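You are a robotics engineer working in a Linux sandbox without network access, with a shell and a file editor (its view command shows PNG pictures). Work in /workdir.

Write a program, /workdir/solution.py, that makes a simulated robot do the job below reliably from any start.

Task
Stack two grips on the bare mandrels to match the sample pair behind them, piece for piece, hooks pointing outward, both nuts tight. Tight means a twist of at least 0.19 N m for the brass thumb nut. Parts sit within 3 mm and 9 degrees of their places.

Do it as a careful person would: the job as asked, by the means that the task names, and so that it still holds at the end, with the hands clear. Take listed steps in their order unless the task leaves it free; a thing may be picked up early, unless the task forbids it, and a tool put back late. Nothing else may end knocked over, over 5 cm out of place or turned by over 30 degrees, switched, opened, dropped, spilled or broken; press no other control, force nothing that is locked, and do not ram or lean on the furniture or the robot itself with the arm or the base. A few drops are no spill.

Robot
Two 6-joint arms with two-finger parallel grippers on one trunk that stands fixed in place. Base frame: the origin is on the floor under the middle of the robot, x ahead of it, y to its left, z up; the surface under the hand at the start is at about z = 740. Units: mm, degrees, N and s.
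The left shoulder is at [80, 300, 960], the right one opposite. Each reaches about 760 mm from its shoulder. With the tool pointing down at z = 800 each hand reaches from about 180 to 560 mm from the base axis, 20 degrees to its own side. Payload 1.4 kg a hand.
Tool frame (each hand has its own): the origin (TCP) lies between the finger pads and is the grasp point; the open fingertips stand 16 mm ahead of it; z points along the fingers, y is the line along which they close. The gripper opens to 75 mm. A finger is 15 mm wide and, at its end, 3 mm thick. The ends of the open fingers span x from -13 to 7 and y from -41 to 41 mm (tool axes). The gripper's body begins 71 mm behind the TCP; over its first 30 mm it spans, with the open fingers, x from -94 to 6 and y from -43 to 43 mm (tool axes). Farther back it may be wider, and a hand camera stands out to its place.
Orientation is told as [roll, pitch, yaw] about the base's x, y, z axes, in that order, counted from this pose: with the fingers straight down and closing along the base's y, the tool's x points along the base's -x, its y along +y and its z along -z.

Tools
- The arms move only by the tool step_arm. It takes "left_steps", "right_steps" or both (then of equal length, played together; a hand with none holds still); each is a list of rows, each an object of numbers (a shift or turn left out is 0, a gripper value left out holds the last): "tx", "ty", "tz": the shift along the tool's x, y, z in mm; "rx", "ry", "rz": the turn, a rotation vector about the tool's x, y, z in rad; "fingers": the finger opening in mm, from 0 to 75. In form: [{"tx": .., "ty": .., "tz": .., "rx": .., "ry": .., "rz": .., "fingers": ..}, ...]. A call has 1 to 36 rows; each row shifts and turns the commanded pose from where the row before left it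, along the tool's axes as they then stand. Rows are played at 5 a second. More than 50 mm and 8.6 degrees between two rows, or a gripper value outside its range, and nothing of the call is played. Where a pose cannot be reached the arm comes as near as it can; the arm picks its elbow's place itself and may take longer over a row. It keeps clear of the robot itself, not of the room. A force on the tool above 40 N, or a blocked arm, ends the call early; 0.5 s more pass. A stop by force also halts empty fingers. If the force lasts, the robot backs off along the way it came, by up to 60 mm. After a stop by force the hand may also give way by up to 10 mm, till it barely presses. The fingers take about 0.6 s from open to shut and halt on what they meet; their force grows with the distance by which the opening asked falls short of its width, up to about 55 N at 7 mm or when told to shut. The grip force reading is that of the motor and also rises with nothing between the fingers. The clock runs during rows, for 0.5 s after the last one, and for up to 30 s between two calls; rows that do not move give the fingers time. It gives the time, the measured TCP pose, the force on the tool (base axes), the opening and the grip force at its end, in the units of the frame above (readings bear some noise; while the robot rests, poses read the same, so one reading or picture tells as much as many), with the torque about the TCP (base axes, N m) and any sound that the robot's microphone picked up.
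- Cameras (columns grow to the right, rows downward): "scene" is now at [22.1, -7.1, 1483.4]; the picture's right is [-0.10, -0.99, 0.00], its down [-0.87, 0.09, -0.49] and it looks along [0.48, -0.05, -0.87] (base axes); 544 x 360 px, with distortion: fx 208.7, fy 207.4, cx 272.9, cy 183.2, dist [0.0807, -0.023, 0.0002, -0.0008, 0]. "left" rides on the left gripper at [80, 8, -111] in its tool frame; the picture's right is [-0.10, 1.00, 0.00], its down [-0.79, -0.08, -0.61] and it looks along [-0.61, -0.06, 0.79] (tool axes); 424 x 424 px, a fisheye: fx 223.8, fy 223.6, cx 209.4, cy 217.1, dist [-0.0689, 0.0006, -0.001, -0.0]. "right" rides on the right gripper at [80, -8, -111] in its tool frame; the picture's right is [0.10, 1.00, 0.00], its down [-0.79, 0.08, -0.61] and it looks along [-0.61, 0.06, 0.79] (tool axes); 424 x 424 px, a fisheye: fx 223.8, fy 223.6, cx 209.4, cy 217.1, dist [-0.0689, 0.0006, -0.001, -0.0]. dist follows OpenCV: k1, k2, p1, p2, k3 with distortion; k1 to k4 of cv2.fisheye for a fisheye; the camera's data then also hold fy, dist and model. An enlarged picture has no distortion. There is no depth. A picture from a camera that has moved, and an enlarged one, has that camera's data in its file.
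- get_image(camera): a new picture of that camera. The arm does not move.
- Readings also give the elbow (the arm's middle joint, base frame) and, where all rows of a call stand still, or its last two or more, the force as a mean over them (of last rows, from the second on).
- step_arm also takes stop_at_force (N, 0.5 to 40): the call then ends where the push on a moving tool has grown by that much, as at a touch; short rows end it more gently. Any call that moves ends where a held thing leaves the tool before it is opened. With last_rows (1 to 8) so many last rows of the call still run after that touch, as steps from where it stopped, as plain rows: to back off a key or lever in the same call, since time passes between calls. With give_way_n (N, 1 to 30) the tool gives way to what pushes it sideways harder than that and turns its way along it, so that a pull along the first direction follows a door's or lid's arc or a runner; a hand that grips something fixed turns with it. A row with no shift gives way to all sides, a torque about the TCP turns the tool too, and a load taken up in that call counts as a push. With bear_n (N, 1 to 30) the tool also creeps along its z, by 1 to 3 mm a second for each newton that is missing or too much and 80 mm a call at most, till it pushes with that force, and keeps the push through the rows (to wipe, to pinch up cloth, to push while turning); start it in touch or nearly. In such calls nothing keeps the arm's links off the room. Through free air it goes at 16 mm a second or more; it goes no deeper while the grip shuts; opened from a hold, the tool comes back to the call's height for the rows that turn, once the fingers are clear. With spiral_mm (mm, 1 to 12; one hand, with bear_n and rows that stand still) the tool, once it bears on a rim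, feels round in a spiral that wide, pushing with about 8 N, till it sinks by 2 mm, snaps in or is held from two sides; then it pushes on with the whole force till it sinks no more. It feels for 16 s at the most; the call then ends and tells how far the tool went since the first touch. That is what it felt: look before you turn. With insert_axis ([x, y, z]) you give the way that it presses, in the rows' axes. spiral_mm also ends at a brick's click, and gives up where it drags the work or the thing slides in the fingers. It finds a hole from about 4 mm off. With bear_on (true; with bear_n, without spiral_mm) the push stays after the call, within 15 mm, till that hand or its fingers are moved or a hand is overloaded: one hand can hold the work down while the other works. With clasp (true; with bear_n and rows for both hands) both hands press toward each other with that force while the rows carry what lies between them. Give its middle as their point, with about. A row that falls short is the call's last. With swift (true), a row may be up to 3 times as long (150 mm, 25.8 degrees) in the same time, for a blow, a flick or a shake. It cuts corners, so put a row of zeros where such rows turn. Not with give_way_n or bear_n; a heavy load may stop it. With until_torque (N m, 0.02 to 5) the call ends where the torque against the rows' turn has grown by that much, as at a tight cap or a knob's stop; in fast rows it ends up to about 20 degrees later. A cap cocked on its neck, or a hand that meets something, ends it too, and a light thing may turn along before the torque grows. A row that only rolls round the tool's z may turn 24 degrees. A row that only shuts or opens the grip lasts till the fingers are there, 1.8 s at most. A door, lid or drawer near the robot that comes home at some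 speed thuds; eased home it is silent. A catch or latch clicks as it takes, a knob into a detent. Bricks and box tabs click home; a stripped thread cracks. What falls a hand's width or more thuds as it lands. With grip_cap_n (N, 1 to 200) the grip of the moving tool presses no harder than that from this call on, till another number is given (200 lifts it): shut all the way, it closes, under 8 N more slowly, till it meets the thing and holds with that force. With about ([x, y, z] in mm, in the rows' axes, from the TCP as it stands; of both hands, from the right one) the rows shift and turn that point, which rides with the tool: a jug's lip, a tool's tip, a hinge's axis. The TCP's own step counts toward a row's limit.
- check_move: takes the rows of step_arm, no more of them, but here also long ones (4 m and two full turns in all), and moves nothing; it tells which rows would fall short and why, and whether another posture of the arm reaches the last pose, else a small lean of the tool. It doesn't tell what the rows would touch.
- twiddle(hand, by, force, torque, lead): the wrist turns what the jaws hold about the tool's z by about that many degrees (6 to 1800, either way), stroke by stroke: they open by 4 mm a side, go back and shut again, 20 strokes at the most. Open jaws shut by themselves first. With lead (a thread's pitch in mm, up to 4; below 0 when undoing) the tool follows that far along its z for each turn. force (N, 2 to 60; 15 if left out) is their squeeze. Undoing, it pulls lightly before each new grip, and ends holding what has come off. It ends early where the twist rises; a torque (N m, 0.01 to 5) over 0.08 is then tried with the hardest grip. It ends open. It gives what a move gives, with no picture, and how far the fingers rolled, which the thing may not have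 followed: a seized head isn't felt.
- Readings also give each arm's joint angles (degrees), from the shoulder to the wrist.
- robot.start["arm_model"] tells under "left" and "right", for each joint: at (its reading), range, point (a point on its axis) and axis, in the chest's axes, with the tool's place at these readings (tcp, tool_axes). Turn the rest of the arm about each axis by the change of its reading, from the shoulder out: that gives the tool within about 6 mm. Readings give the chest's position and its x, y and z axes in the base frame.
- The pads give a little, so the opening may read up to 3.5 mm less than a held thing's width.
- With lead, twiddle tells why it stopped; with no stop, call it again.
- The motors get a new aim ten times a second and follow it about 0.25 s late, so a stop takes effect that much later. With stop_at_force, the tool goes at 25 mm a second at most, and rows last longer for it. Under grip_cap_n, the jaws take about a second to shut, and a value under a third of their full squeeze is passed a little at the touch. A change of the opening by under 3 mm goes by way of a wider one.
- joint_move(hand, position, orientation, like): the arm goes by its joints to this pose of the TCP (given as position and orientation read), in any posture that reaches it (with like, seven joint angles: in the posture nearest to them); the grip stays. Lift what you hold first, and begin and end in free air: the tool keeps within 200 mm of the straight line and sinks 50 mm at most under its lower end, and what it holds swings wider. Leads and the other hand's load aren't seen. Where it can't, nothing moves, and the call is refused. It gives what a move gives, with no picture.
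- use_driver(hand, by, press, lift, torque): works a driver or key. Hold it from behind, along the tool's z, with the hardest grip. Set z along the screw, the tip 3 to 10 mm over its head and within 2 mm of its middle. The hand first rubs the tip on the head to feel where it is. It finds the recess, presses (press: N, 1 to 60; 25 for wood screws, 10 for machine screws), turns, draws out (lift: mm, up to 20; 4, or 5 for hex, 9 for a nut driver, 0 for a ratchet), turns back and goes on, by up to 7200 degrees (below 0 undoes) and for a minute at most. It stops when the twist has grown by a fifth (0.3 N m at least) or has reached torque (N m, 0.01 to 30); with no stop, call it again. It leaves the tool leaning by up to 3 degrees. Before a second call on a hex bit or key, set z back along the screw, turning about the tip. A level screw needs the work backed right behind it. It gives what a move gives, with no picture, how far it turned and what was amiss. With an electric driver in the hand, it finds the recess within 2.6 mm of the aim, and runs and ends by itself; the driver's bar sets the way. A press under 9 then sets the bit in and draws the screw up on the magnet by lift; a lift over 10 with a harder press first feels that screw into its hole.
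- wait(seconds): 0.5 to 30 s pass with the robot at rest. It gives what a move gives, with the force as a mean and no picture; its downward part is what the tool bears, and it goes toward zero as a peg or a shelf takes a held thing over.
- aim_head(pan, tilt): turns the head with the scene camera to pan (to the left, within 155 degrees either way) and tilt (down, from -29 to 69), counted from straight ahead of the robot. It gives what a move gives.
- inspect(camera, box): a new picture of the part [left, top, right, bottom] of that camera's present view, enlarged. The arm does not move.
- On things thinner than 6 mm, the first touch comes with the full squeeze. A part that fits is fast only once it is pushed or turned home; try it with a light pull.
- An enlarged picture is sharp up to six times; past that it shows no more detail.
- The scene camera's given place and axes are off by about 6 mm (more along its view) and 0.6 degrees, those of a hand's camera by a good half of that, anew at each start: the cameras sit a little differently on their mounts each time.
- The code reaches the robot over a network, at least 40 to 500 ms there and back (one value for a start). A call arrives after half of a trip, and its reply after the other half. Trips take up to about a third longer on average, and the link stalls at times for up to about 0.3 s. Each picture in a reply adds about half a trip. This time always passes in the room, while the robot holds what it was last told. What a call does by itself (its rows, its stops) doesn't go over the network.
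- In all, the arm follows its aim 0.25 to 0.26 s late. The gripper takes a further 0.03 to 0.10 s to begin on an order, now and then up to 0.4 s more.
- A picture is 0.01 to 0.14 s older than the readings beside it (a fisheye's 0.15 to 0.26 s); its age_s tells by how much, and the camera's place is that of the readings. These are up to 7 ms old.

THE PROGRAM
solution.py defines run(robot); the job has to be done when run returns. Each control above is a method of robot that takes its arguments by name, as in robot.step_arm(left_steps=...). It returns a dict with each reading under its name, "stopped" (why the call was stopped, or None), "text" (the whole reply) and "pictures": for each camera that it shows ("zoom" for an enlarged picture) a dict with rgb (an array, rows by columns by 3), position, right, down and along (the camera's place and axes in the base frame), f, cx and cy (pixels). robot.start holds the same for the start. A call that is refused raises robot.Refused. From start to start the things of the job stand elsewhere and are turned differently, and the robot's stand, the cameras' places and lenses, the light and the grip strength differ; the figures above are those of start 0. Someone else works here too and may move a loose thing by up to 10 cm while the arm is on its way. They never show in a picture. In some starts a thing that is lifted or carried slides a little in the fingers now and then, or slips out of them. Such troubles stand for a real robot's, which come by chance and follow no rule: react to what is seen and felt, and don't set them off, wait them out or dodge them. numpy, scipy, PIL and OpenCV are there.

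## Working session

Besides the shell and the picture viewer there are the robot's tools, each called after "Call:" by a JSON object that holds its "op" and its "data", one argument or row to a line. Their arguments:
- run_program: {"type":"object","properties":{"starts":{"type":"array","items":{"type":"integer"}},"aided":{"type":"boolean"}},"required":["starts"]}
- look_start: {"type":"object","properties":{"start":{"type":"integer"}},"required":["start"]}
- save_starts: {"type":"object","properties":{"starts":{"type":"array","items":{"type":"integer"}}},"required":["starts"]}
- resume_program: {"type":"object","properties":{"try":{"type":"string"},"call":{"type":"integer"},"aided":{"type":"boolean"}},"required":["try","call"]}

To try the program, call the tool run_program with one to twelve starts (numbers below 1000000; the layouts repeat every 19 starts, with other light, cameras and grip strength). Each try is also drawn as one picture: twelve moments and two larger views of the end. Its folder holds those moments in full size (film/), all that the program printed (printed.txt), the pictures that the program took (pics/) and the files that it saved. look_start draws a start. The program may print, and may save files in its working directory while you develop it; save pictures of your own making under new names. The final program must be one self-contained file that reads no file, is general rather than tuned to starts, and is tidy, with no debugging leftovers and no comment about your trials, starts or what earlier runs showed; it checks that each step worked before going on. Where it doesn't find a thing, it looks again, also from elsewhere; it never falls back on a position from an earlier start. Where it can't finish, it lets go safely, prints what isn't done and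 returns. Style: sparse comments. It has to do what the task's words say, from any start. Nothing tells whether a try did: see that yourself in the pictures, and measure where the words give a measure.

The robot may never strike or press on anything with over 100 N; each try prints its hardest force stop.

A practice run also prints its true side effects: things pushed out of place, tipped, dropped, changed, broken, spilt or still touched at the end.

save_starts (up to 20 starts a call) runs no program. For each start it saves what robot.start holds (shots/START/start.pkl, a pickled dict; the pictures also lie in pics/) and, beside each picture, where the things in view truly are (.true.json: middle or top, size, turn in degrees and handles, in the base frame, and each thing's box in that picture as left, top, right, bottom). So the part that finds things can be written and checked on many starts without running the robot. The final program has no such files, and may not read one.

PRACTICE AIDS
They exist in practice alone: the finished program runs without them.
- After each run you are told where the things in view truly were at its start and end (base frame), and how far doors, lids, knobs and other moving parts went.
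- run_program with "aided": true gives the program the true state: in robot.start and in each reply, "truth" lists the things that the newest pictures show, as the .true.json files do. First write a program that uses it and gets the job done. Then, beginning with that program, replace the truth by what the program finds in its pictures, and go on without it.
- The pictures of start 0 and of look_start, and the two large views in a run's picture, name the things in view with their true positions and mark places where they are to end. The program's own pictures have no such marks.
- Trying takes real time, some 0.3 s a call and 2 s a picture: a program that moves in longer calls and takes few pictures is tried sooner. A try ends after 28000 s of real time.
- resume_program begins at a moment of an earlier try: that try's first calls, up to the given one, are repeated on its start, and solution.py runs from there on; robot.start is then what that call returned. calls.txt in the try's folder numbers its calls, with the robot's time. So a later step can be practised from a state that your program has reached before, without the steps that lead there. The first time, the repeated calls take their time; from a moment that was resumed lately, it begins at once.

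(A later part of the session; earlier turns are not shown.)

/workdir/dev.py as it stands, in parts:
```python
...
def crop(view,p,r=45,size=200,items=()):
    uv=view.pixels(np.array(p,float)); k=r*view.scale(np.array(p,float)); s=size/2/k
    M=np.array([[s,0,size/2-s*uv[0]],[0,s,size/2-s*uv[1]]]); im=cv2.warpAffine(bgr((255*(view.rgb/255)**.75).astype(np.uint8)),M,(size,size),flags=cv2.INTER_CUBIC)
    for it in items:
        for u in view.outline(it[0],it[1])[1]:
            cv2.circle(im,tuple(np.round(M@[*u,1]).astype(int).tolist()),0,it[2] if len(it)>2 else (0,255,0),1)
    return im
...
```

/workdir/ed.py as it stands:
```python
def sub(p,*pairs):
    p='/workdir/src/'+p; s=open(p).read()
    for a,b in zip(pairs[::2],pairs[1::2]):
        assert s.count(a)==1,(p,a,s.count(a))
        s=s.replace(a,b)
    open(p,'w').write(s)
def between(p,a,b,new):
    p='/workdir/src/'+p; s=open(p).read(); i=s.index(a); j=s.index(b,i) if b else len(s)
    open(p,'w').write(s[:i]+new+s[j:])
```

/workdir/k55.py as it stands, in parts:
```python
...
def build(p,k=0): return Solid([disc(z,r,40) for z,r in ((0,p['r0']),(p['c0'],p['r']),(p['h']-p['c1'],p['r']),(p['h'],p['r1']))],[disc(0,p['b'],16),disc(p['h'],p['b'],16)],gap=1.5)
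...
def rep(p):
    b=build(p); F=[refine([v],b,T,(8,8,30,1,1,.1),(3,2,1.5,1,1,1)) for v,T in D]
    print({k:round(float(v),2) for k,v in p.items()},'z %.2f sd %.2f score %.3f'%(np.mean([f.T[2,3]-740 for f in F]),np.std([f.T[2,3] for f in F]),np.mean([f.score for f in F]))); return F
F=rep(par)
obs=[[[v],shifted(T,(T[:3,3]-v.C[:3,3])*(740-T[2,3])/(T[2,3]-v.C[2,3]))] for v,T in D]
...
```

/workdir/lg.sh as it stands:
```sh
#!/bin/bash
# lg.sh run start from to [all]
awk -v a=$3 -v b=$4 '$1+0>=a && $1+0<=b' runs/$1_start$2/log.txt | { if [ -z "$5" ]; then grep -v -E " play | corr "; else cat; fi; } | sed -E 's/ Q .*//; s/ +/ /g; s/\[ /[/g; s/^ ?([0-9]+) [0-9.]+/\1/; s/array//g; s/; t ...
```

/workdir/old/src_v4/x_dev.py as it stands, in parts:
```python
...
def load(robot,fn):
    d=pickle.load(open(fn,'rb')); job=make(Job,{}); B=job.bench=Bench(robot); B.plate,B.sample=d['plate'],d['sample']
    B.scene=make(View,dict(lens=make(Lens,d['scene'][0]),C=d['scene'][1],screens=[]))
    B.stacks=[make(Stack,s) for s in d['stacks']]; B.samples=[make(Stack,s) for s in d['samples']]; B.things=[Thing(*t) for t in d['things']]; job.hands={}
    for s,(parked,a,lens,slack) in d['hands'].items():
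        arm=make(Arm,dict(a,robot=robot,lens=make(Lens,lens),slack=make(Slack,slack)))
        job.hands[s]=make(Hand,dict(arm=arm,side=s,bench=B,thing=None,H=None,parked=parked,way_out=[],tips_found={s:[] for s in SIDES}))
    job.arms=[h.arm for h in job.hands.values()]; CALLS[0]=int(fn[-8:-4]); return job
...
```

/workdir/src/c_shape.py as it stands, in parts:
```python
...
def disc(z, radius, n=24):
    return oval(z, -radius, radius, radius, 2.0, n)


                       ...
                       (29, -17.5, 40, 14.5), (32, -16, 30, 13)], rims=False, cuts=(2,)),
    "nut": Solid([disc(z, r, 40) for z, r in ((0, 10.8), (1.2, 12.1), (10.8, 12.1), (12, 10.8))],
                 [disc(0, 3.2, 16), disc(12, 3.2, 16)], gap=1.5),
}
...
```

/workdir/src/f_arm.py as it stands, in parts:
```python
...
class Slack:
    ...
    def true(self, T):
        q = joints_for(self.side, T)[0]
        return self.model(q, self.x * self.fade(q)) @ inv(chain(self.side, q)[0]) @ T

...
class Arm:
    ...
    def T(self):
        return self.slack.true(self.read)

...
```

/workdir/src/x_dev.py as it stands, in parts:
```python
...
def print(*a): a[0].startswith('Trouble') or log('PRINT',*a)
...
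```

View /workdir/v/m.png

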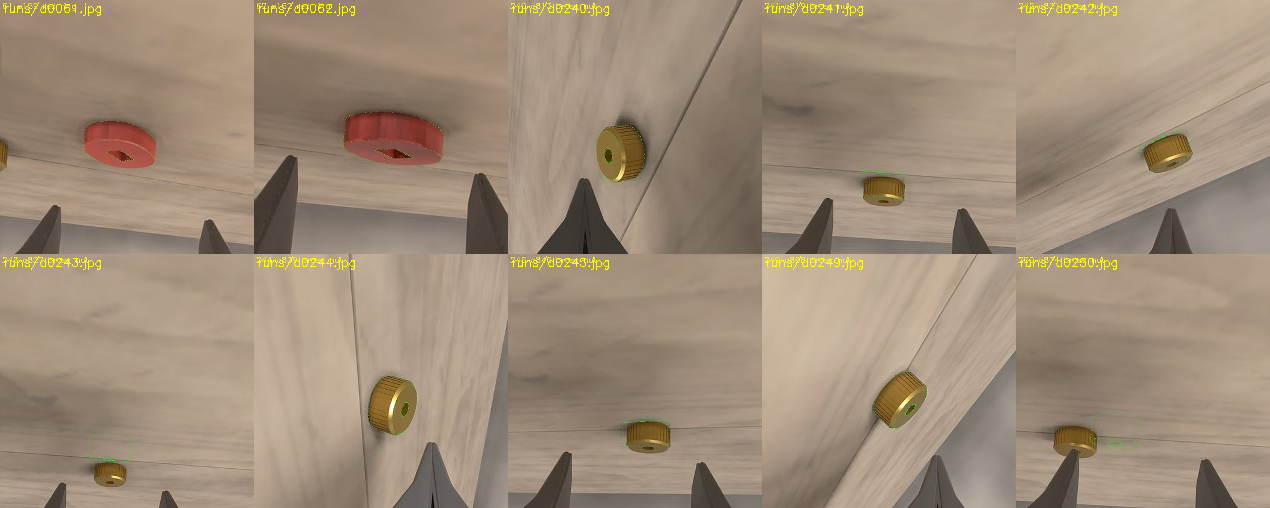

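```bash
cd /workdir && python3 -c "
import json,glob
t=json.load(open(glob.glob('shots/0/pics/*scene.true.json')[0])); t=t if isinstance(t,list) else t.get('things',t)
print({x['name']:x['size'] for x in t})"; cat >> k55.py <<'E'
E
python3 - <<'E'
s=open('/workdir/k55.py').read()
s=s[:s.index('F=rep(par)')]+'''
for r,c,b,r0 in ((12.5,1.5,3.3,11),(12.5,1.5,3.3,11.5),(12.6,1.5,3.3,11.1),(12.7,1.6,3.4,11.1)):
    F=rep(dict(r0=r0,c0=c,r=r,c1=c,r1=r-c,h=12,b=b))
p2=dict(r0=11,c0=1.5,r=12.5,c1=1.5,r1=11,h=12,b=3.3); F=rep(p2)
ims=[crop(v,f.T[:3,3]+[0,0,6],16,300,[(build(p2),f.T)]) for (v,T),f in list(zip(D,F))[::5][:8]]
cv2.imwrite('v/m.png',np.vstack([np.hstack(ims[:4]),np.hstack(ims[4:8])]))
'''
open('/workdir/k55.py','w').write(s)
E
OMP_NUM_THREADS=1 python3 k55.py
```

```text
{'brass ferrule': [36.0, 28.0, 16.0], 'black horn ring': [36.0, 28.0, 8.0], 'white bone ring': [36.0, 28.0, 8.0], 'dark grip block': [40.0, 32.0, 40.0], 'dark hooked pommel': [61.0, 30.0, 32.0], 'brass end ring': [36.0, 28.0, 8.0], 'steel ferrule': [36.0, 28.0, 16.0], 'red resin ring': [36.0, 28.0, 8.0], 'pale grip block': [38.0, 30.0, 28.0], 'pale hooked pommel': [61.0, 30.0, 32.0], 'brass thumb nut': [25.0, 25.0, 12.0]}
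41
{'r0': 11.0, 'c0': 1.5, 'r': 12.5, 'c1': 1.5, 'r1': 11.0, 'h': 12.0, 'b': 3.3} z 1.96 sd 3.46 score 0.631
{'r0': 11.5, 'c0': 1.5, 'r': 12.5, 'c1': 1.5, 'r1': 11.0, 'h': 12.0, 'b': 3.3} z 1.96 sd 3.46 score 0.632
{'r0': 11.1, 'c0': 1.5, 'r': 12.6, 'c1': 1.5, 'r1': 11.1, 'h': 12.0, 'b': 3.3} z 1.32 sd 3.56 score 0.629
{'r0': 11.1, 'c0': 1.6, 'r': 12.7, 'c1': 1.6, 'r1': 11.1, 'h': 12.0, 'b': 3.4} z 0.95 sd 3.68 score 0.623
{'r0': 11.0, 'c0': 1.5, 'r': 12.5, 'c1': 1.5, 'r1': 11.0, 'h': 12.0, 'b': 3.3} z 1.96 sd 3.46 score 0.631
```

View /workdir/v/m.png

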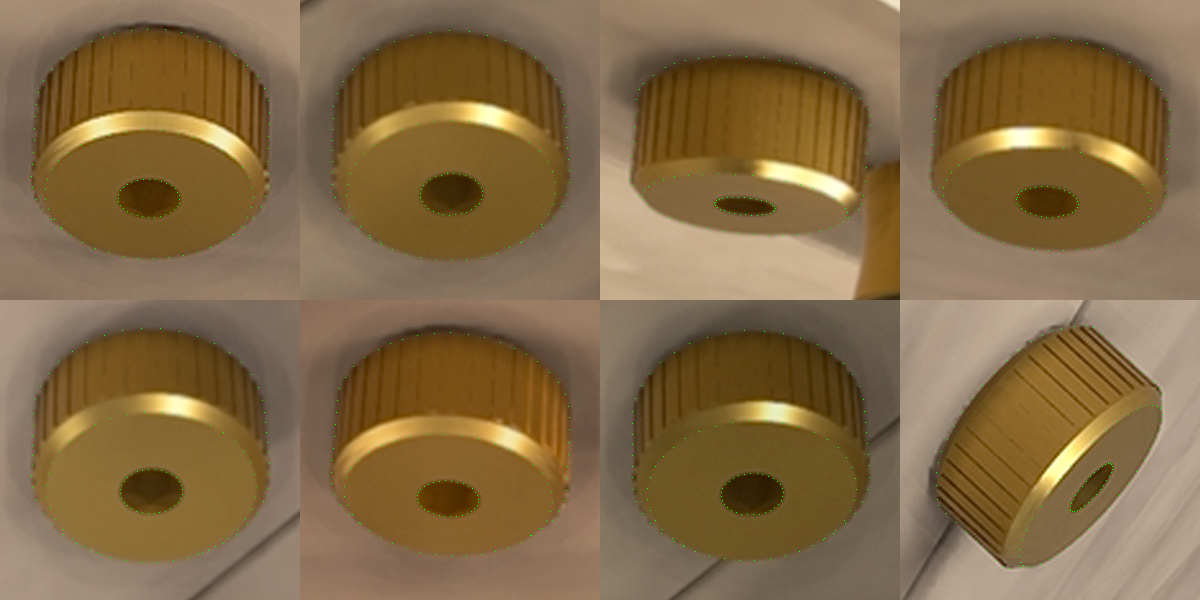

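```bash
cd /workdir && python3 - <<'E'
import sys; sys.path.insert(0,'/workdir')
from ed import *
sub('c_shape.py',"((0, 10.8), (1.2, 12.1), (10.8, 12.1), (12, 10.8))","((0, 11.2), (1.5, 12.55), (10.5, 12.55), (12, 11.05))","[disc(0, 3.2, 16), disc(12, 3.2, 16)]","[disc(0, 3.3, 16), disc(12, 3.3, 16)]")
E
W=150 ./lg.sh 033 56 795 900 | head -40; W=150 ./lg.sh 033 56 836 844 all; echo; grep -E "THREAD|MISS|aside|threaded False" runs/033_start60/log.txt | grep -B2 -A2 MISS | cut -c1-60 | tr -s ' ' | cut -d' ' -f4- | tr '\n' ';'
```

```text
800 stroke False gap 1.52
805 stroke False gap 1.17
810 stroke False gap 0.83
814 stroke False gap 0.48
819 stroke False gap 0.14
822 !! None stopped in row 13 (left hand): the torque grew by the amount asked
824 stroke True gap 0.00
840 TWIST 0.22
842 TROUBLE the nut is not between the fingers
843 let go None
853 SURVEY 0 missing [] [] TRUTH []
853 take up True 8 []
853 STEP real 1559 [9, 8]
853 SCREW left left (35, 30, -95)
856 fixture True 0.57 off [0.1 -0.2 -0.3 -0.1 -0.3 -0.2] ['d0219']
860 !! None stopped in row 2 (left hand): the torque grew by the amount asked
862 stroke True gap 0.00
876 TWIST 0.14
878 TROUBLE the nut is not between the fingers
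879 let go None
889 SURVEY 0 missing [] [] TRUTH []
889 take up True 8 []
889 STEP real 1737 [9, 8]
889 SCREW left left (35, 30, -95)
892 fixture True 0.56 off [0.6 -0.2 -0.4 -0.1 -0.3 -0.2] ['d0220']
897 !! None stopped in row 3 (left hand): the torque grew by the amount asked
899 stroke True gap 0.00
836 play l 1 T [491. 11.2 903.8] lag [0.1 1.5 -1.5] [-0.1 0.3 1.5] F [3.6 -3.4 -0.7] Mz 0.18 w 23.2
837 play l 1 T [491. 11.6 903.7] lag [-0.1 1.2 -1.6] [-0.1 0.3 1.6] F [5.2 -3.1 -0.1] Mz 0.17 w 23.2
838 play l 1 T [491.6 12.8 903.9] lag [0.2 1.9 -1.4] [-0. 0.3 1.8] F [8.9 -6.3 1.5] Mz 0.17 w 23.2
839 play l 1 T [491.4 11.9 903.3] lag [0. 1. -2.] [0.1 0.4 1.8] F [-0.6 0.7 0.3] Mz 0.07 w 42.3
840 play l 8 T [491.6 7.7 907.7] lag [0.2 2.7 2.3] [-0.4 0. 0.5] F [-5.9 7. -3.3] Mz -0.03 w 42.3
840 TWIST 0.22
841 play l 1 T [491.6 4.7 903.9] lag [1.1 1.8 1.6] [-0.2 -0. 0.6] F [-3.2 3.8 -1.1] Mz -0.04 w 42.3
841 corr [0.2 -0.3 -1.4]
842 play l 1 T [491.2 5.4 901.6] lag [0.7 2.5 -0.7] [-0. 0.1 0.5] F [-0.4 -0.9 0.3] Mz 0.06 w 32.8
842 TROUBLE the nut is not between the fingers
843 play l 2 T [491.2 5.4 901.5] lag [0.7 2.5 -0.8] [-0. 0.1 0.5] F [0.6 1.3 -0.4] Mz 0.06 w 32.8
843 let go None
844 play l 2 T [491.3 5.3 902.6] lag [0.8 2.4 0.3] [-0.1 0. 0.6] F [-1.7 2.4 -0.9] Mz 0.01 w 50.8

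THREAD black ring left;aside [-1.2 -0.2];MISS [-1.7 1.8];aside [-1.2 -0.5];THREAD white ring left;--;THREAD pale short block right;aside [-2.2 -1.2];MISS [-2.4 -1.7];aside [-2.2 -0.5];THREAD black ring right;--;THREAD brass nut right;aside [-1.8 -1.2];MISS [-1.8 -1.2];aside [-2. -1.5];MISS [-2.3 -1.5];aside [-0.8 -1.2];THREAD dark long block left;--;THREAD brass ring left;aside [0. 0.];MISS [ 3. -0.9];aside [-0.2 0.2];MISS [1.7 2. ];aside [-0.5 0. ];MISS [1.8 0.5];aside [-0.8 -0.5];MISS [1.2 0.4];aside [-0.8 -1.2];MISS [ 3.3 -3.9];aside [-0.8 -1.2];MISS [ 4.1 -3.1];aside [-1. -1.];MISS [ 1.2 -4.2];aside [-1. -1.];MISS [ 1.5 -3.7];aside [-1. -1.];MISS [ 1.9 -3.7];aside [-1. -0.8];MISS [ 2. -2.5];threaded False;THREAD brass ring left;
```

```bash
cd /workdir && W=150 ./lg.sh 033 56 820 836 all;  W=150 ./lg.sh 033 56 858 879 all;  W=150 ./lg.sh 033 56 895 949 | head; echo; W=150 ./lg.sh 033 60 690 790 all | head -64
```

```text
820 play l 1 T [490.7 6.1 904.5] lag [0.3 0.2 2.9] [-0.1 -0.8 0.9] F [-3.3 3.5 -0.3] Mz -0.01 w 41.4
820 corr [-0.7 1.1 -1. ]
821 play l 1 T [490.3 4.5 903.5] lag [-0.1 -1.4 1.9] [-0.2 -0.6 1. ] F [-8. 9.6 -0.3] Mz -0.06 w 23.8
822 !! None stopped in row 13 (left hand): the torque grew by the amount asked
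822 play l 18 T [494.1 13.2 903.4] lag [0. 0. 0.] [0. 0. 0.] F [1.3 -0.4 0. ] Mz 0.00 w 23.7
823 play l 1 T [493.6 12.9 903.2] lag [-0.5 -0.3 -0.2] [-0.1 0.1 0.1] F [0.9 0.5 -0.3] Mz -0.04 w 41.9
824 play l 11 T [491.9 7. 906.8] lag [0.5 1.9 1.4] [-0.4 -0.1 0.4] F [-8.1 8.8 -2.4] Mz -0.01 w 41.9
824 stroke True gap 0.00
825 play l 1 T [492. 6.6 904.3] lag [1.6 2.7 1.6] [-0.2 -0.1 0.7] F [-6.7 6.7 -2.5] Mz 0.03 w 41.9
825 corr [0.6 1.6 -1. ]
826 play l 1 T [490.3 3.1 903.8] lag [0.7 1.7 -3.6] [0.4 0.1 0.5] F [6. -6.5 1.3] Mz 0.00 w 41.9
826 corr [-1.1 -1.9 -1.6]
827 play l 1 T [491.1 5.5 904.2] lag [-0.5 0.4 -6.4] [0.5 0.4 0.3] F [1.2 -2.2 -0.3] Mz 0.00 w 41.9
827 corr [-0.3 0.5 -1.1]
828 play l 1 T [490.5 5.6 904.1] lag [-1.1 0.5 -6.5] [0.5 0.2 0.3] F [2.8 -3.1 0.2] Mz -0.01 w 23.2
829 play l 1 T [490.4 6.2 903.9] lag [-0.8 0.7 -1.4] [0.1 -0.3 1.8] F [3.5 -4.2 2.1] Mz 0.16 w 23.2
830 play l 1 T [490.1 6.9 904.2] lag [-0.8 0.8 -1.2] [-0.1 -0.5 2. ] F [7. -8. 1.8] Mz 0.57 w 23.2
831 play l 1 T [490.1 7.6 903.8] lag [-0.6 0.9 -1.5] [-0.1 -0.2 1.8] F [4.2 -4.7 -0.4] Mz 0.14 w 23.2
832 play l 1 T [490.1 8.4 904. ] lag [-0.6 1. -1.3] [-0.2 -0.1 1.9] F [-0.5 -3.9 6.9] Mz 0.25 w 23.2
833 play l 1 T [490. 8.9 903.6] lag [-0.6 0.9 -1.8] [-0. 0. 2.6] F [-2.7 0.6 0.1] Mz 0.32 w 23.2
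834 play l 1 T [490.2 9.7 903.2] lag [-0.5 1.1 -2.2] [-0.1 0.2 1.7] F [-8.2 5.2 -1.1] Mz 0.28 w 23.2
835 play l 1 T [490.6 10.2 903.7] lag [-0.1 1. -1.7] [-0.1 0.1 1.8] F [1.5 -2.8 2.4] Mz 0.16 w 23.2
836 play l 1 T [491. 11.2 903.8] lag [0.1 1.5 -1.5] [-0.1 0.3 1.5] F [3.6 -3.4 -0.7] Mz 0.18 w 23.2
858 play l 8 T [492.5 6.1 907. ] lag [1.1 1.1 1.7] [-0.2 -0.1 0.1] F [7.2 -8. 1.6] Mz -0.03 w 41.6
859 play l 1 T [492.5 6.5 906.5] lag [1.1 1.5 1.2] [-0.2 -0. 0.2] F [7. -7.3 2.4] Mz 0.11 w 23.5
860 !! None stopped in row 2 (left hand): the torque grew by the amount asked
860 play l 18 T [491.8 6.3 906. ] lag [0. 0. 0.] [0. 0. 0.] F [-1.8 3.2 -1.9] Mz -0.05 w 23.5
861 play l 1 T [491.7 6.6 906.1] lag [-0.1 0.3 0.1] [-0.2 0. 0.5] F [-1.9 2.4 -1.1] Mz -0.06 w 41.7
862 play l 1 T [493.1 5.9 908.9] lag [1.7 1. 3.6] [-0.6 -0.4 0.9] F [3.4 -3.3 -0.1] Mz -0.02 w 41.7
862 stroke True gap 0.00
863 play l 1 T [490.8 5.1 904.2] lag [1.1 1.3 3.4] [-0.7 -0.3 1.3] F [-7.3 7.5 -1.8] Mz 0.04 w 41.7
863 corr [-0.6 0.2 -1.1]
864 play l 1 T [490.7 5.1 903.4] lag [1. 1.2 2.6] [-0.4 -0.3 1.2] F [-0.6 -0.2 0.7] Mz 0.03 w 23.4
865 play l 1 T [491.6 6.7 904. ] lag [0.5 1.1 -1.4] [-0. -0.3 1.1] F [5.5 -6.5 2. ] Mz 0.06 w 23.3
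866 play l 1 T [491.4 7.1 904. ] lag [0.4 1. -1.4] [-0. -0.3 1.4] F [6.8 -6.2 1.6] Mz 0.08 w 23.3
867 play l 1 T [491.5 8. 904.1] lag [0.7 1.3 -1.3] [-0. -0.2 1.3] F [5.4 -6.5 1.5] Mz 0.11 w 23.3
868 play l 1 T [491.5 8.6 904. ] lag [0.8 1.2 -1.3] [0. -0.2 1.4] F [5.6 -7. 0.9] Mz 0.12 w 23.3
869 play l 1 T [491.1 9.2 903.7] lag [0.4 1.2 -1.6] [0. -0.1 1.7] F [3.3 -2.5 -1.9] Mz 0.12 w 23.3
870 play l 1 T [491.3 9.7 903.7] lag [0.6 1.2 -1.7] [0.1 -0.1 1.9] F [3.3 -3.3 -1.7] Mz 0.11 w 23.3
871 play l 1 T [491.3 10.4 903.9] lag [0.5 1.2 -1.4] [-0.1 -0.3 1.7] F [5.2 -5.3 0.1] Mz 0.09 w 23.3
872 play l 1 T [491.4 10.7 903.9] lag [0.5 0.9 -1.4] [-0. -0.1 2.1] F [6.9 -4. -0.6] Mz 0.17 w 23.3
873 play l 1 T [491.8 11.4 903.5] lag [0.7 1.1 -1.9] [0.1 0.1 2.1] F [5.5 -3.9 -7.1] Mz 0.17 w 23.3
874 play l 1 T [492.4 12. 903.1] lag [1. 1.1 -2.3] [0.1 0.1 2. ] F [3.6 -3.3 -0.7] Mz 0.17 w 23.3
875 play l 1 T [491.9 11. 903.3] lag [0.5 0.1 -2.1] [0.2 0. 2. ] F [-0.6 -0.1 0.4] Mz 0.02 w 42.4
876 play l 8 T [492.5 5.1 908.8] lag [1.1 0.2 3.5] [-0.8 -0.3 1.1] F [6.9 -6.5 1.3] Mz -0.02 w 42.4
876 TWIST 0.14
877 play l 1 T [491.1 5.5 903.6] lag [0.7 0.5 3.6] [-0.9 -0.2 1.4] F [1.5 -1.3 1.3] Mz 0.02 w 42.4
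877 corr [-0.3 0.5 -1.7]
878 play l 1 T [491.5 5.7 899.7] lag [1.1 0.7 -0.3] [-0.9 -0.1 1.2] F [8.4 -8.1 3. ] Mz 0.08 w 32.8
878 TROUBLE the nut is not between the fingers
879 play l 2 T [491.1 5.2 899. ] lag [0.7 0.2 -1. ] [-0.8 -0. 1.1] F [2.4 -3.1 0.4] Mz 0.02 w 32.8
879 let go None
897 !! None stopped in row 3 (left hand): the torque grew by the amount asked
899 stroke True gap 0.00
913 TWIST 0.67
927 TWIST 0.68
941 TWIST 0.63
944 let go None
948 LOOKS RIGHT True
949 LOOKS RIGHT True
949 END real 1810 [(9, True), (8, True)]

690 held 0.50 moved [0.5 0.4 0.3 0. 0. 0.1] d0196
691 fixture True 0.56 off [0.3 0.7 0.5 -0.2 -0. 0.1] ['d0197', 'd0198']
691 aside [-1.8 0. ]
692 play l 3 T [480.5 119.4 930.7] lag [0.6 1.9 1.4] [0.3 -0.1 0.3] F [1.3 0.3 1.5] Mz -0.03 w 28.8
692 corr [-0.3 -0.2 -3.7]
693 held 0.51 moved [0.1 -0.1 0.3 -0. -0.3 0. ] d0199
694 fixture True 0.57 off [-0.8 -0.8 0.7 -0.1 0.1 -0.1] ['d0200', 'd0201']
695 play l 1 T [480.8 120.5 924.4] lag [-0.2 0.8 -5.6] [0.4 0.6 0.1] F [4.7 -1. 0.4] Mz 0.01 w 28.8
695 corr [0.2 0.8 -3.7]
696 play l 1 T [480.3 119.8 927.2] lag [0. 2.1 -7. ] [0.5 0.8 0.3] F [-3.9 1. -2.5] Mz -0.01 w 28.8
696 corr [-0.3 0.2 -0.9]
697 play l 6 T [480.4 119.3 914.8] lag [-0.2 1.6 -1.9] [0.3 0.3 0.1] F [1.6 -0.4 -0.3] Mz -0.03 w 28.8
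697 corr [-0.2 -0.4 2.7]
697 caught True [-2.2 0.1 -9.2]
698 play l 9 T [480.2 120.3 885.3] lag [-0.2 2.3 3.1] [0.4 -0.1 0.2] F [-0.1 0.2 0.4] Mz 0.00 w 28.8
698 sunk True [-1.1 0.1 -38.8]
699 play l 3 T [480.1 120.1 868.9] lag [-0.2 2. 2.8] [0.3 -0.2 0.2] F [-0.2 0.3 0.2] Mz 0.01 w 28.8
699 sunk True [-1.3 0.1 -55.2]
699 let go [480.7 109.7 844.8]
700 play l 2 T [480.5 120.3 867.6] lag [0.2 2.1 1.5] [0.2 -0.4 0.2] F [0.7 0.9 0.7] Mz -0.01 w 47.0
701 play l 13 T [480.5 121.9 950.9] lag [0.2 -0. 2. ] [-0.2 -0.4 0.1] F [0.5 0.1 1.1] Mz 0.02 w 47.0
702 piece ('dark', 'pommel') gain 62 0.56 d0202
702 threaded True
702 STEP real 1171 [7, 8]
703 play l 29 T [6.2 614.4 980.2] lag [1.8 -0.8 0.3] [-0.3 -0.5 -0.4] F [1.7 -0.9 -0.9] Mz 0.00 w 47.0
703 PICK right brass ring [681.7 -247. ] 20 (0, 44, 3.0, 0) 10 way (([0., 0., 12.]), ([0., 0., 34.]))
705 play r 30 T [675.1 -249.6 796.4] lag [-0.5 -0.3 3.4] [-0.1 -0.2 -0.4] F [-9.4 -0.3 0.9] Mz 0.01 w 47.9
706 see brass ring True 0.63 tilt 0 off [4.5 -8. 0.7 -0.1 0.5 4. ] -> [4.1 -7.1 4. ] d0203
707 play r 2 T [682. -254.7 791.3] lag [0.2 0.6 2.2] [0. -0.3 -0.1] F [-1.8 0.6 2.3] Mz -0.09 w 47.9
707 corr [-0. 0.2 -1.7]
708 play r 2 T [681.1 -253.2 771.1] lag [0.4 1.6 5.1] [0.3 -0. 0.3] F [-10.8 0. 2.3] Mz 0.05 w 47.9
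708 corr [-0.9 1.7 0. ]
709 see brass ring True 0.48 tilt 0 off [-0.6 -1.7 -0.1 -0.3 0.2 0. ] -> [-0.6 -1.7 0. ] d0204
710 play r 1 T [681.6 -258.6 769.3] lag [-0.2 1. 2.6] [0.1 0.2 0.3] F [-3.5 0.1 1.3] Mz -0.02 w 47.9
710 corr [-0.6 -1.8 -1.7]
711 play r 3 T [680.5 -255.6 758.7] lag [0.4 -1. 5.3] [-0.1 -0.2 -0.2] F [-2.7 0.4 0. ] Mz -0.04 w 47.9
711 corr [-1.7 1.2 -0.4]
712 play r 1 T [680.2 -254.8 758.1] lag [-0. 2.6 5.3] [-0.1 -0.4 0.2] F [-12.9 -0.7 2.6] Mz 0.04 w 47.9
712 corr [-2. 2. -0.9]
713 play r 1 T [683.8 -258.9 758.7] lag [1.4 1.8 4.2] [0.3 -0.4 0.3] F [-4.6 0.6 1. ] Mz 0.00 w 47.9
713 corr [1.7 -2.1 -0.3]
714 play r 1 T [684.1 -256.9 760.2] lag [0.9 -0.5 -1.7] [0.2 -0.1 0.1] F [9.1 0.1 -0.7] Mz -0.07 w 47.9
714 corr [1.9 -0.1 1.1]
715 play r 1 T [683.6 -257.9 760.4] lag [0.4 -1.5 -1.5] [0.1 -0.2 -0. ] F [9.3 0. 0.3] Mz -0.05 w 27.1
716 play r 5 T [677.6 -257. 781.9] lag [-4.2 -0.2 -11.5] [-0.3 1.3 -0.1] F [-1.4 0.3 -3.4] Mz 0.01 w 27.1
717 held 0.63 moved [0.1 -0.7 1.3 -0.3 -0.2 -0.7] d0205
717 THREAD brass ring left
719 play r 21 T [479.4 102. 935.3] lag [-0.4 -3.2 -8. ] [-0.6 0.5 -0.4] F [-5.9 -4.3 -3.7] Mz 0.01 w 27.1
720 held 0.71 moved [0.6 0.4 1.3 -0.2 -0.1 -0.1] d0206
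721 fixture True 0.36 off [1.5 3.7 -4.2 1. 0. -0.6] ['d0207', 'd0208']
721 aside [0. 0.]
722 play r 2 T [479.9 103.4 920.6] lag [-0.9 -0.8 -0.2] [-0.5 0.3 -0.2] F [2.5 2. 0.4] Mz -0.04 w 27.1
722 corr [-0.7 -1.4 -7.1]
723 held 0.70 moved [0.3 0.7 -0.3 0. -0.4 0.2] d0209
724 fixture True 0.31 off [0.4 3.2 -3.8 0.6 -0. -0.6] ['d0210', 'd0211']
725 play r 1 T [479.2 104.2 920.5] lag [-1.9 -1. -2.8] [-0.2 0.6 0.3] F [-7.1 -3.9 -0.9] Mz 0.02 w 27.1
725 corr [-2. -0.5 -1.6]
726 play r 1 T [481. 102.6 921.1] lag [-1.4 -0.6 1.4] [0.3 0. 0.2] F [1.7 1.2 1.1] Mz 0.00 w 27.1
726 corr [-0.2 -2. -1.1]
727 play r 1 T [480.2 104.4 920.6] lag [-0.5 -0.7 2.6] [0.1 0. 0.2] F [-4.6 -2.8 -0.4] Mz 0.02 w 27.1
727 corr [-1. -0.3 -1.5]
728 play r 1 T [480.7 104.8 920.9] lag [-0.6 -0.7 -4.1] [-0.4 0.7 0.2] F [-6.7 -4.4 -1.6] Mz -0.01 w 27.1
728 corr [-0.5 0.2 -1.2]
729 play r 5 T [481.9 107.3 919.1] lag [0.4 1.8 9.3] [1. -0.3 0.3] F [3.1 0.8 5.1] Mz -0.02 w 27.1
```

```bash
cd /workdir && cat mk.sh && wc -l src/*.py && cat src/x_dev.py src/x_run.py src/x_go.py
```

```text
#!/bin/bash
cd /workdir; cat src/[a-w]_*.py $(for f in "$@"; do echo src/x_$f.py; done) > solution.py; python3 -m py_compile solution.py && wc -l solution.py
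python3 smoke.py
   152 src/a_geom.py
    57 src/b_cam.py
   156 src/c_shape.py
   210 src/d_fit.py
    69 src/e_scene.py
   219 src/e_things.py
   223 src/f_arm.py
   142 src/g_room.py
   330 src/h_plan.py
   176 src/i_bench.py
   309 src/j_hand.py
   162 src/k_job.py
    33 src/x_base.py
    25 src/x_cal.py
    15 src/x_chk.py
    37 src/x_close.py
   110 src/x_dev.py
    58 src/x_drop.py
    58 src/x_exp.py
    34 src/x_four.py
    23 src/x_fric.py
     7 src/x_go.py
    23 src/x_grip.py
     9 src/x_hand.py
    95 src/x_lib.py
    26 src/x_log.py
    21 src/x_nut.py
   117 src/x_one.py
    11 src/x_run.py
    13 src/x_slip.py
    23 src/x_survey.py
    18 src/x_t2.py
    39 src/x_three.py
    13 src/x_tq.py
    43 src/x_two.py
    13 src/x_wrist.py
  3069 total


import pickle, time, os, traceback, io
np.set_printoptions(precision=1,suppress=True,linewidth=220)
LAST=[None]; LOGF=open('log.txt','w'); CALLS=[0]; NOW=[0.0]; TRUTH=[None]; NS=[0]; T0=time.time()
_print=print
def log(*a): _print('%4d %6.1f'%(CALLS[0],NOW[0]),*a,file=LOGF,flush=True)
def print(*a): a[0].startswith('Trouble') or log('PRINT',*a)
def bgr(a): return np.ascontiguousarray(a[:,:,::-1])
def snap(tag,view,items):
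    NS[0]+=1; im=bgr((255*(view.rgb/255)**.7).astype(np.uint8))
    for b,T in items:
        for u in view.outline(b,T)[1]: x,y=np.round(u).astype(int); im[y,x]=(0,255,0)
    cv2.putText(im,'%d c%d %s'%(NS[0],CALLS[0],tag),(3,14),0,.45,(0,255,255),1); cv2.imwrite('d%04d.jpg'%NS[0],im,[cv2.IMWRITE_JPEG_QUALITY,85]); return 'd%04d'%NS[0]
class Proxy:
    def __init__(s,r): s.r=r; s.start=r.start; s.Refused=r.Refused
    def __getattr__(s,n):
        f=getattr(s.r,n)
        def g(**k):
            CALLS[0]+=1; r=f(**k); NOW[0]=r.get('t',NOW[0]); TRUTH[0]=r.get('truth') or TRUTH[0]
            LAST[0]=r
            if r.get('sound') or r.get('stopped'): log('   !!',r.get('sound'),r.get('stopped'))
            return r
        return g
def wrapm(cls,name,before=None,after=None):
    f=getattr(cls,name)
    def g(self,*a,**k):
        if before: before(self,*a,**k)
        r=f(self,*a,**k)
        if after: after(r,self,*a,**k)
        return r
    setattr(cls,name,g)
def state(A): return 'T %s lag %s %s F %s Mz %.2f w %.1f'%(A.T[:3,3],A.read[:3,3]-A.aim[:3,3],np.degrees(logm(A.read[:3,:3]@A.aim[:3,:3].T)),A.force,A.torque[2],A.width)+' Q '+' '.join('%.2f'%v for X in (A.read,A.aim) for v in joints_for(A.side,X)[0])
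wrapm(Arm,'play',after=lambda r,A,aims,**k: aims and log('      play',A.side[0],len(aims),state(A)))
FITS=[]
_refine=refine
def refine(views,body,T,*a,**k):
    f=_refine(views,body,T,*a,**k); f.views,f.body=views,body; FITS.append(f); del FITS[:-30]; return f
_locate=locate
LOC=[None]
def locate(*a,**k): LOC[0]=f=_locate(*a,**k); return f
def sd(f): return np.sqrt(np.diag(np.linalg.inv(f.info/9+1e-6*np.eye(6))))
def a_fix(r,B,arm,*a,**k):
    f=FITS[-1]; log('   fixture',r,'%.2f'%f.score,'off',offset(B.plate,f.T),[snap('fix',v,[(f.body,f.T)]) for v in PRE])
PRE=[]
_learn=Arm.learn
def learn(self,fit,*a,**k): return _learn(self,fit,*a,**k)
def a_fix(r,B,arm,*a,**k):
    f=FITS[-1]; log('   fixture',r,'%.2f'%f.score,'off',offset(B.plate,f.T),[snap('fix',v,[(f.body,f.T)]) for v in f.views])
wrapm(Bench,'sight_fixture',after=a_fix)
OLD=[None]
def a_thing(r,B,arm,thing,*a,**k):
    f=REST[0] or LOC[0]; REST[0]=None; log('   see',thing.name,r,'%.2f'%f.score,'' if f is LOC[0] else 'ANY (%.2f)'%LOC[0].score,'tilt %.0f'%tilt_of(f.T),'off',offset(OLD[0],f.T),'->',offset(OLD[0],thing.T)[[0,1,5]],snap(thing.name,f.views[0],[(f.body,f.T)]))
REST=[None]
wrapm(Bench,'any_rest',after=lambda r,*a:REST.__setitem__(0,r))
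wrapm(Bench,'sight_thing',lambda B,arm,thing,*a,**k:OLD.__setitem__(0,thing.T),a_thing)
_held=Hand.sight_held
def sight_held(h,*a,**k):
    H=h.H; LOC[0]=None
    try: return _held(h,*a,**k)
    finally:
        if LOC[0]: log('   held %.2f'%LOC[0].score,'moved',offset(H,h.H),snap('held',LOC[0].views[0],[(h.thing.body,h.arm.T@h.H)]))
Hand.sight_held=sight_held
wrapm(Hand,'pick',lambda h,g:log('PICK',h.side,g.thing.name,g.thing.T[:2,3],'%.0f'%yaw_of(g.thing.T),'TUMBLE'*(type(g) is Tumble),g.style,g.play,'way',g.way))
wrapm(Hand,'put',lambda h,*a:log('PUT',h.thing.name),lambda r,h,*a:log('   put at',h.bench.things[-1].T[:2,3],'tilt %.0f'%tilt_of(h.bench.things[-1].T),h.bench.things[-1].sure))
wrapm(Hand,'thread',lambda h,s:log('THREAD',h.thing.name,s.side),lambda r,h,s:log('   threaded',r))
wrapm(Hand,'sink',after=lambda r,h,s,*a,**k:log('   sunk',r,h.off_tip(s)))
wrapm(TipGuess,'best',after=lambda r,g:log('   aside',r))
wrapm(TipGuess,'missed',lambda g,a:log('   MISS',a))
wrapm(Hand,'catch_tip',after=lambda r,h,s,*a:log('   caught',r,h.off_tip(s)))
def a_piece(r,B,v,s):
    f=FITS[-2]; log('   piece',s.kinds[s.count],'gain %.0f'%r,'%.2f'%f.score,snap('piece',f.views[0],[(f.body,f.T)]))
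wrapm(Bench,'next_piece_gain',after=a_piece)
wrapm(Hand,'screw',lambda h,s,*a:log('SCREW',h.side,s.side,a))
wrapm(Hand,'drag',lambda h,t,*a:log('DRAG',h.side,t.name,a[0][:3,3],a[1][:3,3]))
wrapm(Trouble,'__init__',lambda e,m:log('TROUBLE',m))
wrapm(Hand,'let_go',lambda h:log('   let go',h.thing and (h.arm.T@h.H)[:3,3]))
wrapm(Arm,'correct',after=lambda r,A,T,*a,**k:log('      corr',A.T[:3,3]-T[:3,3]))
wrapm(Hand,'stroke',after=lambda r,h,s,*a:log('   stroke',r,'gap %.2f'%s.nut_gap))
wrapm(Hand,'twist',after=lambda r,h,s,*a:log('   TWIST %.2f'%r))
def brief(ts): return [(t.name,*t.middle[:2].astype(int).tolist(),int(t.merit),*(['tilt %.0f'%tilt_of(t.T)]*(not t.upright)),*(['plate']*bool(t.upright and t.T[2,3]>745))) for t in ts]
wrapm(Bench,'survey',after=lambda r,B,f:log('SURVEY',len(B.things),'missing',list(B.missing().elements()),brief(t for t in B.things if not t.sure or not f),'TRUTH',odd()))
def odd(): return [(t['name'],*map(int,t['centre']),t['tilt']) for t in TRUTH[0] or [] if t['tilt']%180>5 or 741<t['foot_top_z'][0] and not any(np.linalg.norm(t['centre'][:2]-s.foot[:2,3])<22 for s in JOB[0].bench.stacks)]
JOB=[None]
wrapm(Job,'__init__',lambda j,r:JOB.__setitem__(0,j))
wrapm(Bench,'take_up',after=lambda r,B,S,least:log('   take up',r,least,brief(g[0] for g in S)))
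wrapm(Bench,'looks_right',after=lambda r,B,s:log('LOOKS RIGHT',r))
_ft=find_things
def find_things(view,fixed,kinds,fallen,on_plates=False):
    r=_ft(view,fixed,kinds,fallen,on_plates)
    if on_plates: keep('find%d'%NS[0],view=vd(view),kinds=kinds,bench=bstate(JOB[0].bench),truth=TRUTH[0]); snap('find',view,[(g[0].body,g[0].T) for g in r])
    return r
def make(cls,d): o=cls.__new__(cls); o.__dict__.update(d); return o
wrapm(Job,'step',lambda j:(keep('step',bench=bstate(j.bench)),log('STEP real %.0f'%(time.time()-T0),[s.count for s in j.bench.stacks])))
def verdict():
    out=[]
    for y in sorted({round(t['centre'][1]/10) for t in TRUTH[0] if 'ferrule' in t['name']}):
        out.append(' '.join('%s%d'%(''.join(w[:2] for w in t['name'].split()[::2]),t['centre'][2]-756) for t in sorted(TRUTH[0],key=lambda t:t['centre'][2]) if abs(t['centre'][1]-10*y)<20 and t['centre'][2]>760))
    return out
def vd(v): return dict(png=cv2.imencode('.png',v.rgb.astype(np.uint8))[1],lens=v.lens.__dict__,C=v.C,screens=v.screens)
def keep(tag,**k): pickle.dump(k,open('k%04d_%s.pkl'%(CALLS[0],tag),'wb'))
def bstate(B): return dict(plate=B.plate,sample=B.sample,stacks=[s.__dict__ for s in B.stacks],samples=[s.__dict__ for s in B.samples],things=[(t.kind,t.T) for t in B.things])
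_zoom=Arm.zoom
ZOOM=[None]
def zoom(A,*a,**k):
    v=_zoom(A,*a,**k); ZOOM[0]=vd(v); return v
Arm.zoom=zoom
wrapm(Bench,'sight_thing',after=lambda r,B,arm,t,reach:keep('thing',view=ZOOM[0],kind=t.kind,T0=OLD[0],reach=reach,ok=r,bench=bstate(B),truth=TRUTH[0]))
H0=[None]
wrapm(Hand,'sight_held',lambda h:H0.__setitem__(0,h.H),lambda r,h:keep('held',view=ZOOM[0],kind=h.thing.kind,H0=H0[0],H=h.H,T=h.arm.T,width=h.arm.width,truth=TRUTH[0]))


def run(robot):
    job = Job(robot)
    if not any(job.attempt(job.prepare) for _ in range(2)):
        print("Not done: nothing is stacked.")
        return
    job.work()
    if not any(job.attempt(job.withdraw) for _ in range(4)):
        print("Not done: the hands are not clear.")
    job.report()

_run=run
def run(robot):
    robot=Proxy(robot); log(os.getcwd())
    try: _run(robot)
    except Exception: log('CRASH',traceback.format_exc())
    log('END real %.0f'%(time.time()-T0),[(s.count,s.tight) for s in JOB[0].bench.stacks])
```

```bash
cd /workdir && cat src/k_job.py
```

```text
class Job:
    def __init__(self, robot):
        self.bench = Bench(robot)
        self.hands = {side: Hand(robot, side, self.bench) for side in SIDES}
        self.arms = [hand.arm for hand in self.hands.values()]

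    def use(self, arm=None):
        """Park the hands, but for that of the given arm."""
        for hand in self.hands.values():
            if hand.arm is not arm:
                hand.park()
        return self.hands[arm.side] if arm else None

    def prepare(self):
        for hand in self.hands.values():
            hand.arm.find_fingers()
            hand.arm.jump(park_pose(hand.side))
            hand.parked = True
        if not any(self.bench.find_plates(*head) for head in ((0, 58), (20, 52), (-20, 52), (0, 45))):
            raise Trouble("the fixture and the sample were not found")
        views = self.bench.survey(False)
        for arm in self.arms:
            self.use(arm).get_bearings()
        self.bench.look_for_missing(itertools.chain(views, self.look_outs(self.bench.plate[:3, 3])))

    def look_outs(self, around):
        """Views of the bench from the hands, the first of them near a given point."""
        points = [apply(self.bench.plate, [x, y, 0]) for x in (-140, 30, 170) for y in range(-400, 401, 160)]
        for p in sorted(points, key=lambda p: np.linalg.norm(p - around)):
            side = "left" if p[1] > 0 else "right"
            hand = self.use(self.hands[side].arm)
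            hand.arm.opening = OPEN
            if hand.go_near(pose(tool_axes(azimuth(side, p), 10), p - 50 * outward(side, p) + 220 * UP)):
                yield hand.arm.zoom(p, 170)

    def takers(self, thing):
        """The grasps that bring a thing, once it stands, straight to the stack that needs its kind soonest."""
        stacks = [s for s in self.bench.stacks if thing.kind in s.wanted]
        stack = min(stacks, key=lambda s: s.wanted.index(thing.kind), default=None)
        return direct_grasps(self.bench.room(thing, stack), self.arms, stack, thing) if stack else []

    def restaging(self, thing, takers):
        """The cheapest grasp for moving a thing to a better spot, and its cost."""
        bench, ways = self.bench, [(NO_WAY, None)]
        room, later = bench.room(thing), bench.room(thing, finished=True)
        for arm in self.arms:
            for cost, grasp in cheapest(any_grasps([arm], thing), lambda g: g.weigh(room)):
                ways.append((cost + 4 + put_down(later, bench.plate, arm, thing, grasp.H, takers)[0], grasp))
        return min(ways, key=lambda w: w[0])

    def restage(self, thing):
        takers = self.takers(thing)
        cost, grasp = self.restaging(thing, takers)
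        if cost < NO_WAY and self.use(grasp.arm).pick(grasp):
            self.use(grasp.arm).put(takers)
        return cost < NO_WAY

    def options(self, stack, thing):
        """The best way to start bringing a thing to a stack: its cost, the grasp, and who is to take over."""
        room = self.bench.room(thing)
        direct = direct_grasps(self.bench.room(thing, stack), self.arms, stack, thing)
        cost, grasp = (cheapest(direct if thing.upright else [], lambda g: g.weigh(room)) or [(NO_WAY, None)])[0]
        if cost > 5 + min((g.cost for g in direct), default=0):
            return min((cost, grasp, None), (*self.restaging(thing, direct), direct), key=lambda w: w[0])
        return cost, grasp, None

    def grasp_cost(self, thing, room, limit=NO_WAY):
        return (cheapest(any_grasps(self.arms, thing), lambda g: g.weigh(room), limit=limit) or [(NO_WAY,)])[0][0]

    def clear_early(self):
        """Move a thing that is on the fixture or that the growing stacks would put out of reach, if there is one."""
        bench = self.bench
        now, later = Room(bench.fixed()), Room(bench.fixed(finished=True))
        for thing in bench.things:
            if lies_over(PLATE, [(PLATE, bench.plate)], thing.middle) and (self.restage(thing) or self.make_way(thing)):
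                return True
            if thing.checked is not thing.T and np.linalg.norm((thing.T - bench.plate)[:2, 3]) < 260:
                cost = self.grasp_cost(thing, later, 16)
                if cost > 8 and cost > self.grasp_cost(thing, now, 16) + 5 and self.restage(thing):
                    return True
            thing.checked = thing.T
        return False

    def make_way(self, thing):
        """Move what hinders grasping a thing, or else draw the thing away; tell whether that was done."""
        bench = self.bench
        for other in sorted(bench.things, key=lambda t: np.linalg.norm(t.middle - thing.middle))[1:5]:
            room = Room(bench.fixed() + [(t.body, t.T) for t in bench.things if t not in (thing, other)])
            if self.grasp_cost(thing, room, 25) < NO_WAY and self.restage(other):
                return True
        way = drag_way(bench.room(thing), self.arms, thing)
        if way:
            self.use(way[0]).drag(thing, *way[1:])
        return way is not None

    def step(self):
        bench = self.bench
        for stack in bench.stacks:
            if not stack.wanted and not stack.tight:
                stroke = nut_stroke(bench.room(None, stack), self.arms, stack)
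                if stroke is None:
                    raise Trouble(f"the {stack.side} nut cannot be turned")
                return self.use(stroke[0]).screw(stack, *stroke[1:])
        if self.clear_early():
            return None
        pairs = [(stack, thing) for stack in bench.stacks for thing in bench.things if stack.wanted[:1] == [thing.kind]]
        if not pairs:
            raise Trouble("the next piece is not to be seen")
        cost, grasp, takers, stack = min(((*self.options(*pair), pair[0]) for pair in pairs), key=lambda c: c[0])
        if cost == NO_WAY:
            if not any(self.make_way(thing) for _, thing in pairs):
                bench.let_downs += [thing for _, thing in pairs if not thing.sure]
                raise Trouble("there is no way to get the next piece")
            return None
        hand = self.use(grasp.arm)
        if hand.pick(grasp) and (takers or not hand.thread(stack)):
            hand.put(takers or self.takers(hand.thing))
        return None

    def withdraw(self):
        """Empty the hands and take them out of the way."""
        for hand in self.hands.values():
            if not hand.parked:
                hand.arm.play([hand.arm.aim] * 2)
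                if hand.holds():
                    hand.put(self.takers(hand.thing))
                else:
                    hand.let_go()
        self.use()

    def recover(self):
        around = next((hand.arm.T for hand in self.hands.values() if not hand.parked), self.bench.plate)[:3, 3]
        self.withdraw()
        self.bench.look_for_missing(itertools.chain(self.bench.survey(True), self.look_outs(around)))

    def attempt(self, action):
        """Tell whether an action went through without trouble."""
        try:
            action()
        except (Trouble, self.bench.robot.Refused) as trouble:
            print(f"Trouble: {trouble}.")
            return False
        return True

    def work(self):
        troubles, fine = 0, True
        for _ in range(200):
            if troubles == 30 or all(stack.tight for stack in self.bench.stacks):
                break
            fine = self.attempt(self.step if fine else self.recover)
            troubles += not fine

    def report(self):
        for stack in self.bench.stacks:
            if stack.wanted:
                print(f"Not done: the {stack.side} grip lacks {', '.join(map(' '.join, stack.wanted))}.")
            elif not stack.tight:
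                print(f"Not done: the {stack.side} nut is not tight.")
            elif not self.bench.looks_right(stack):
                print(f"The {stack.side} grip is stacked and tight, but could not be seen to match the sample.")
```

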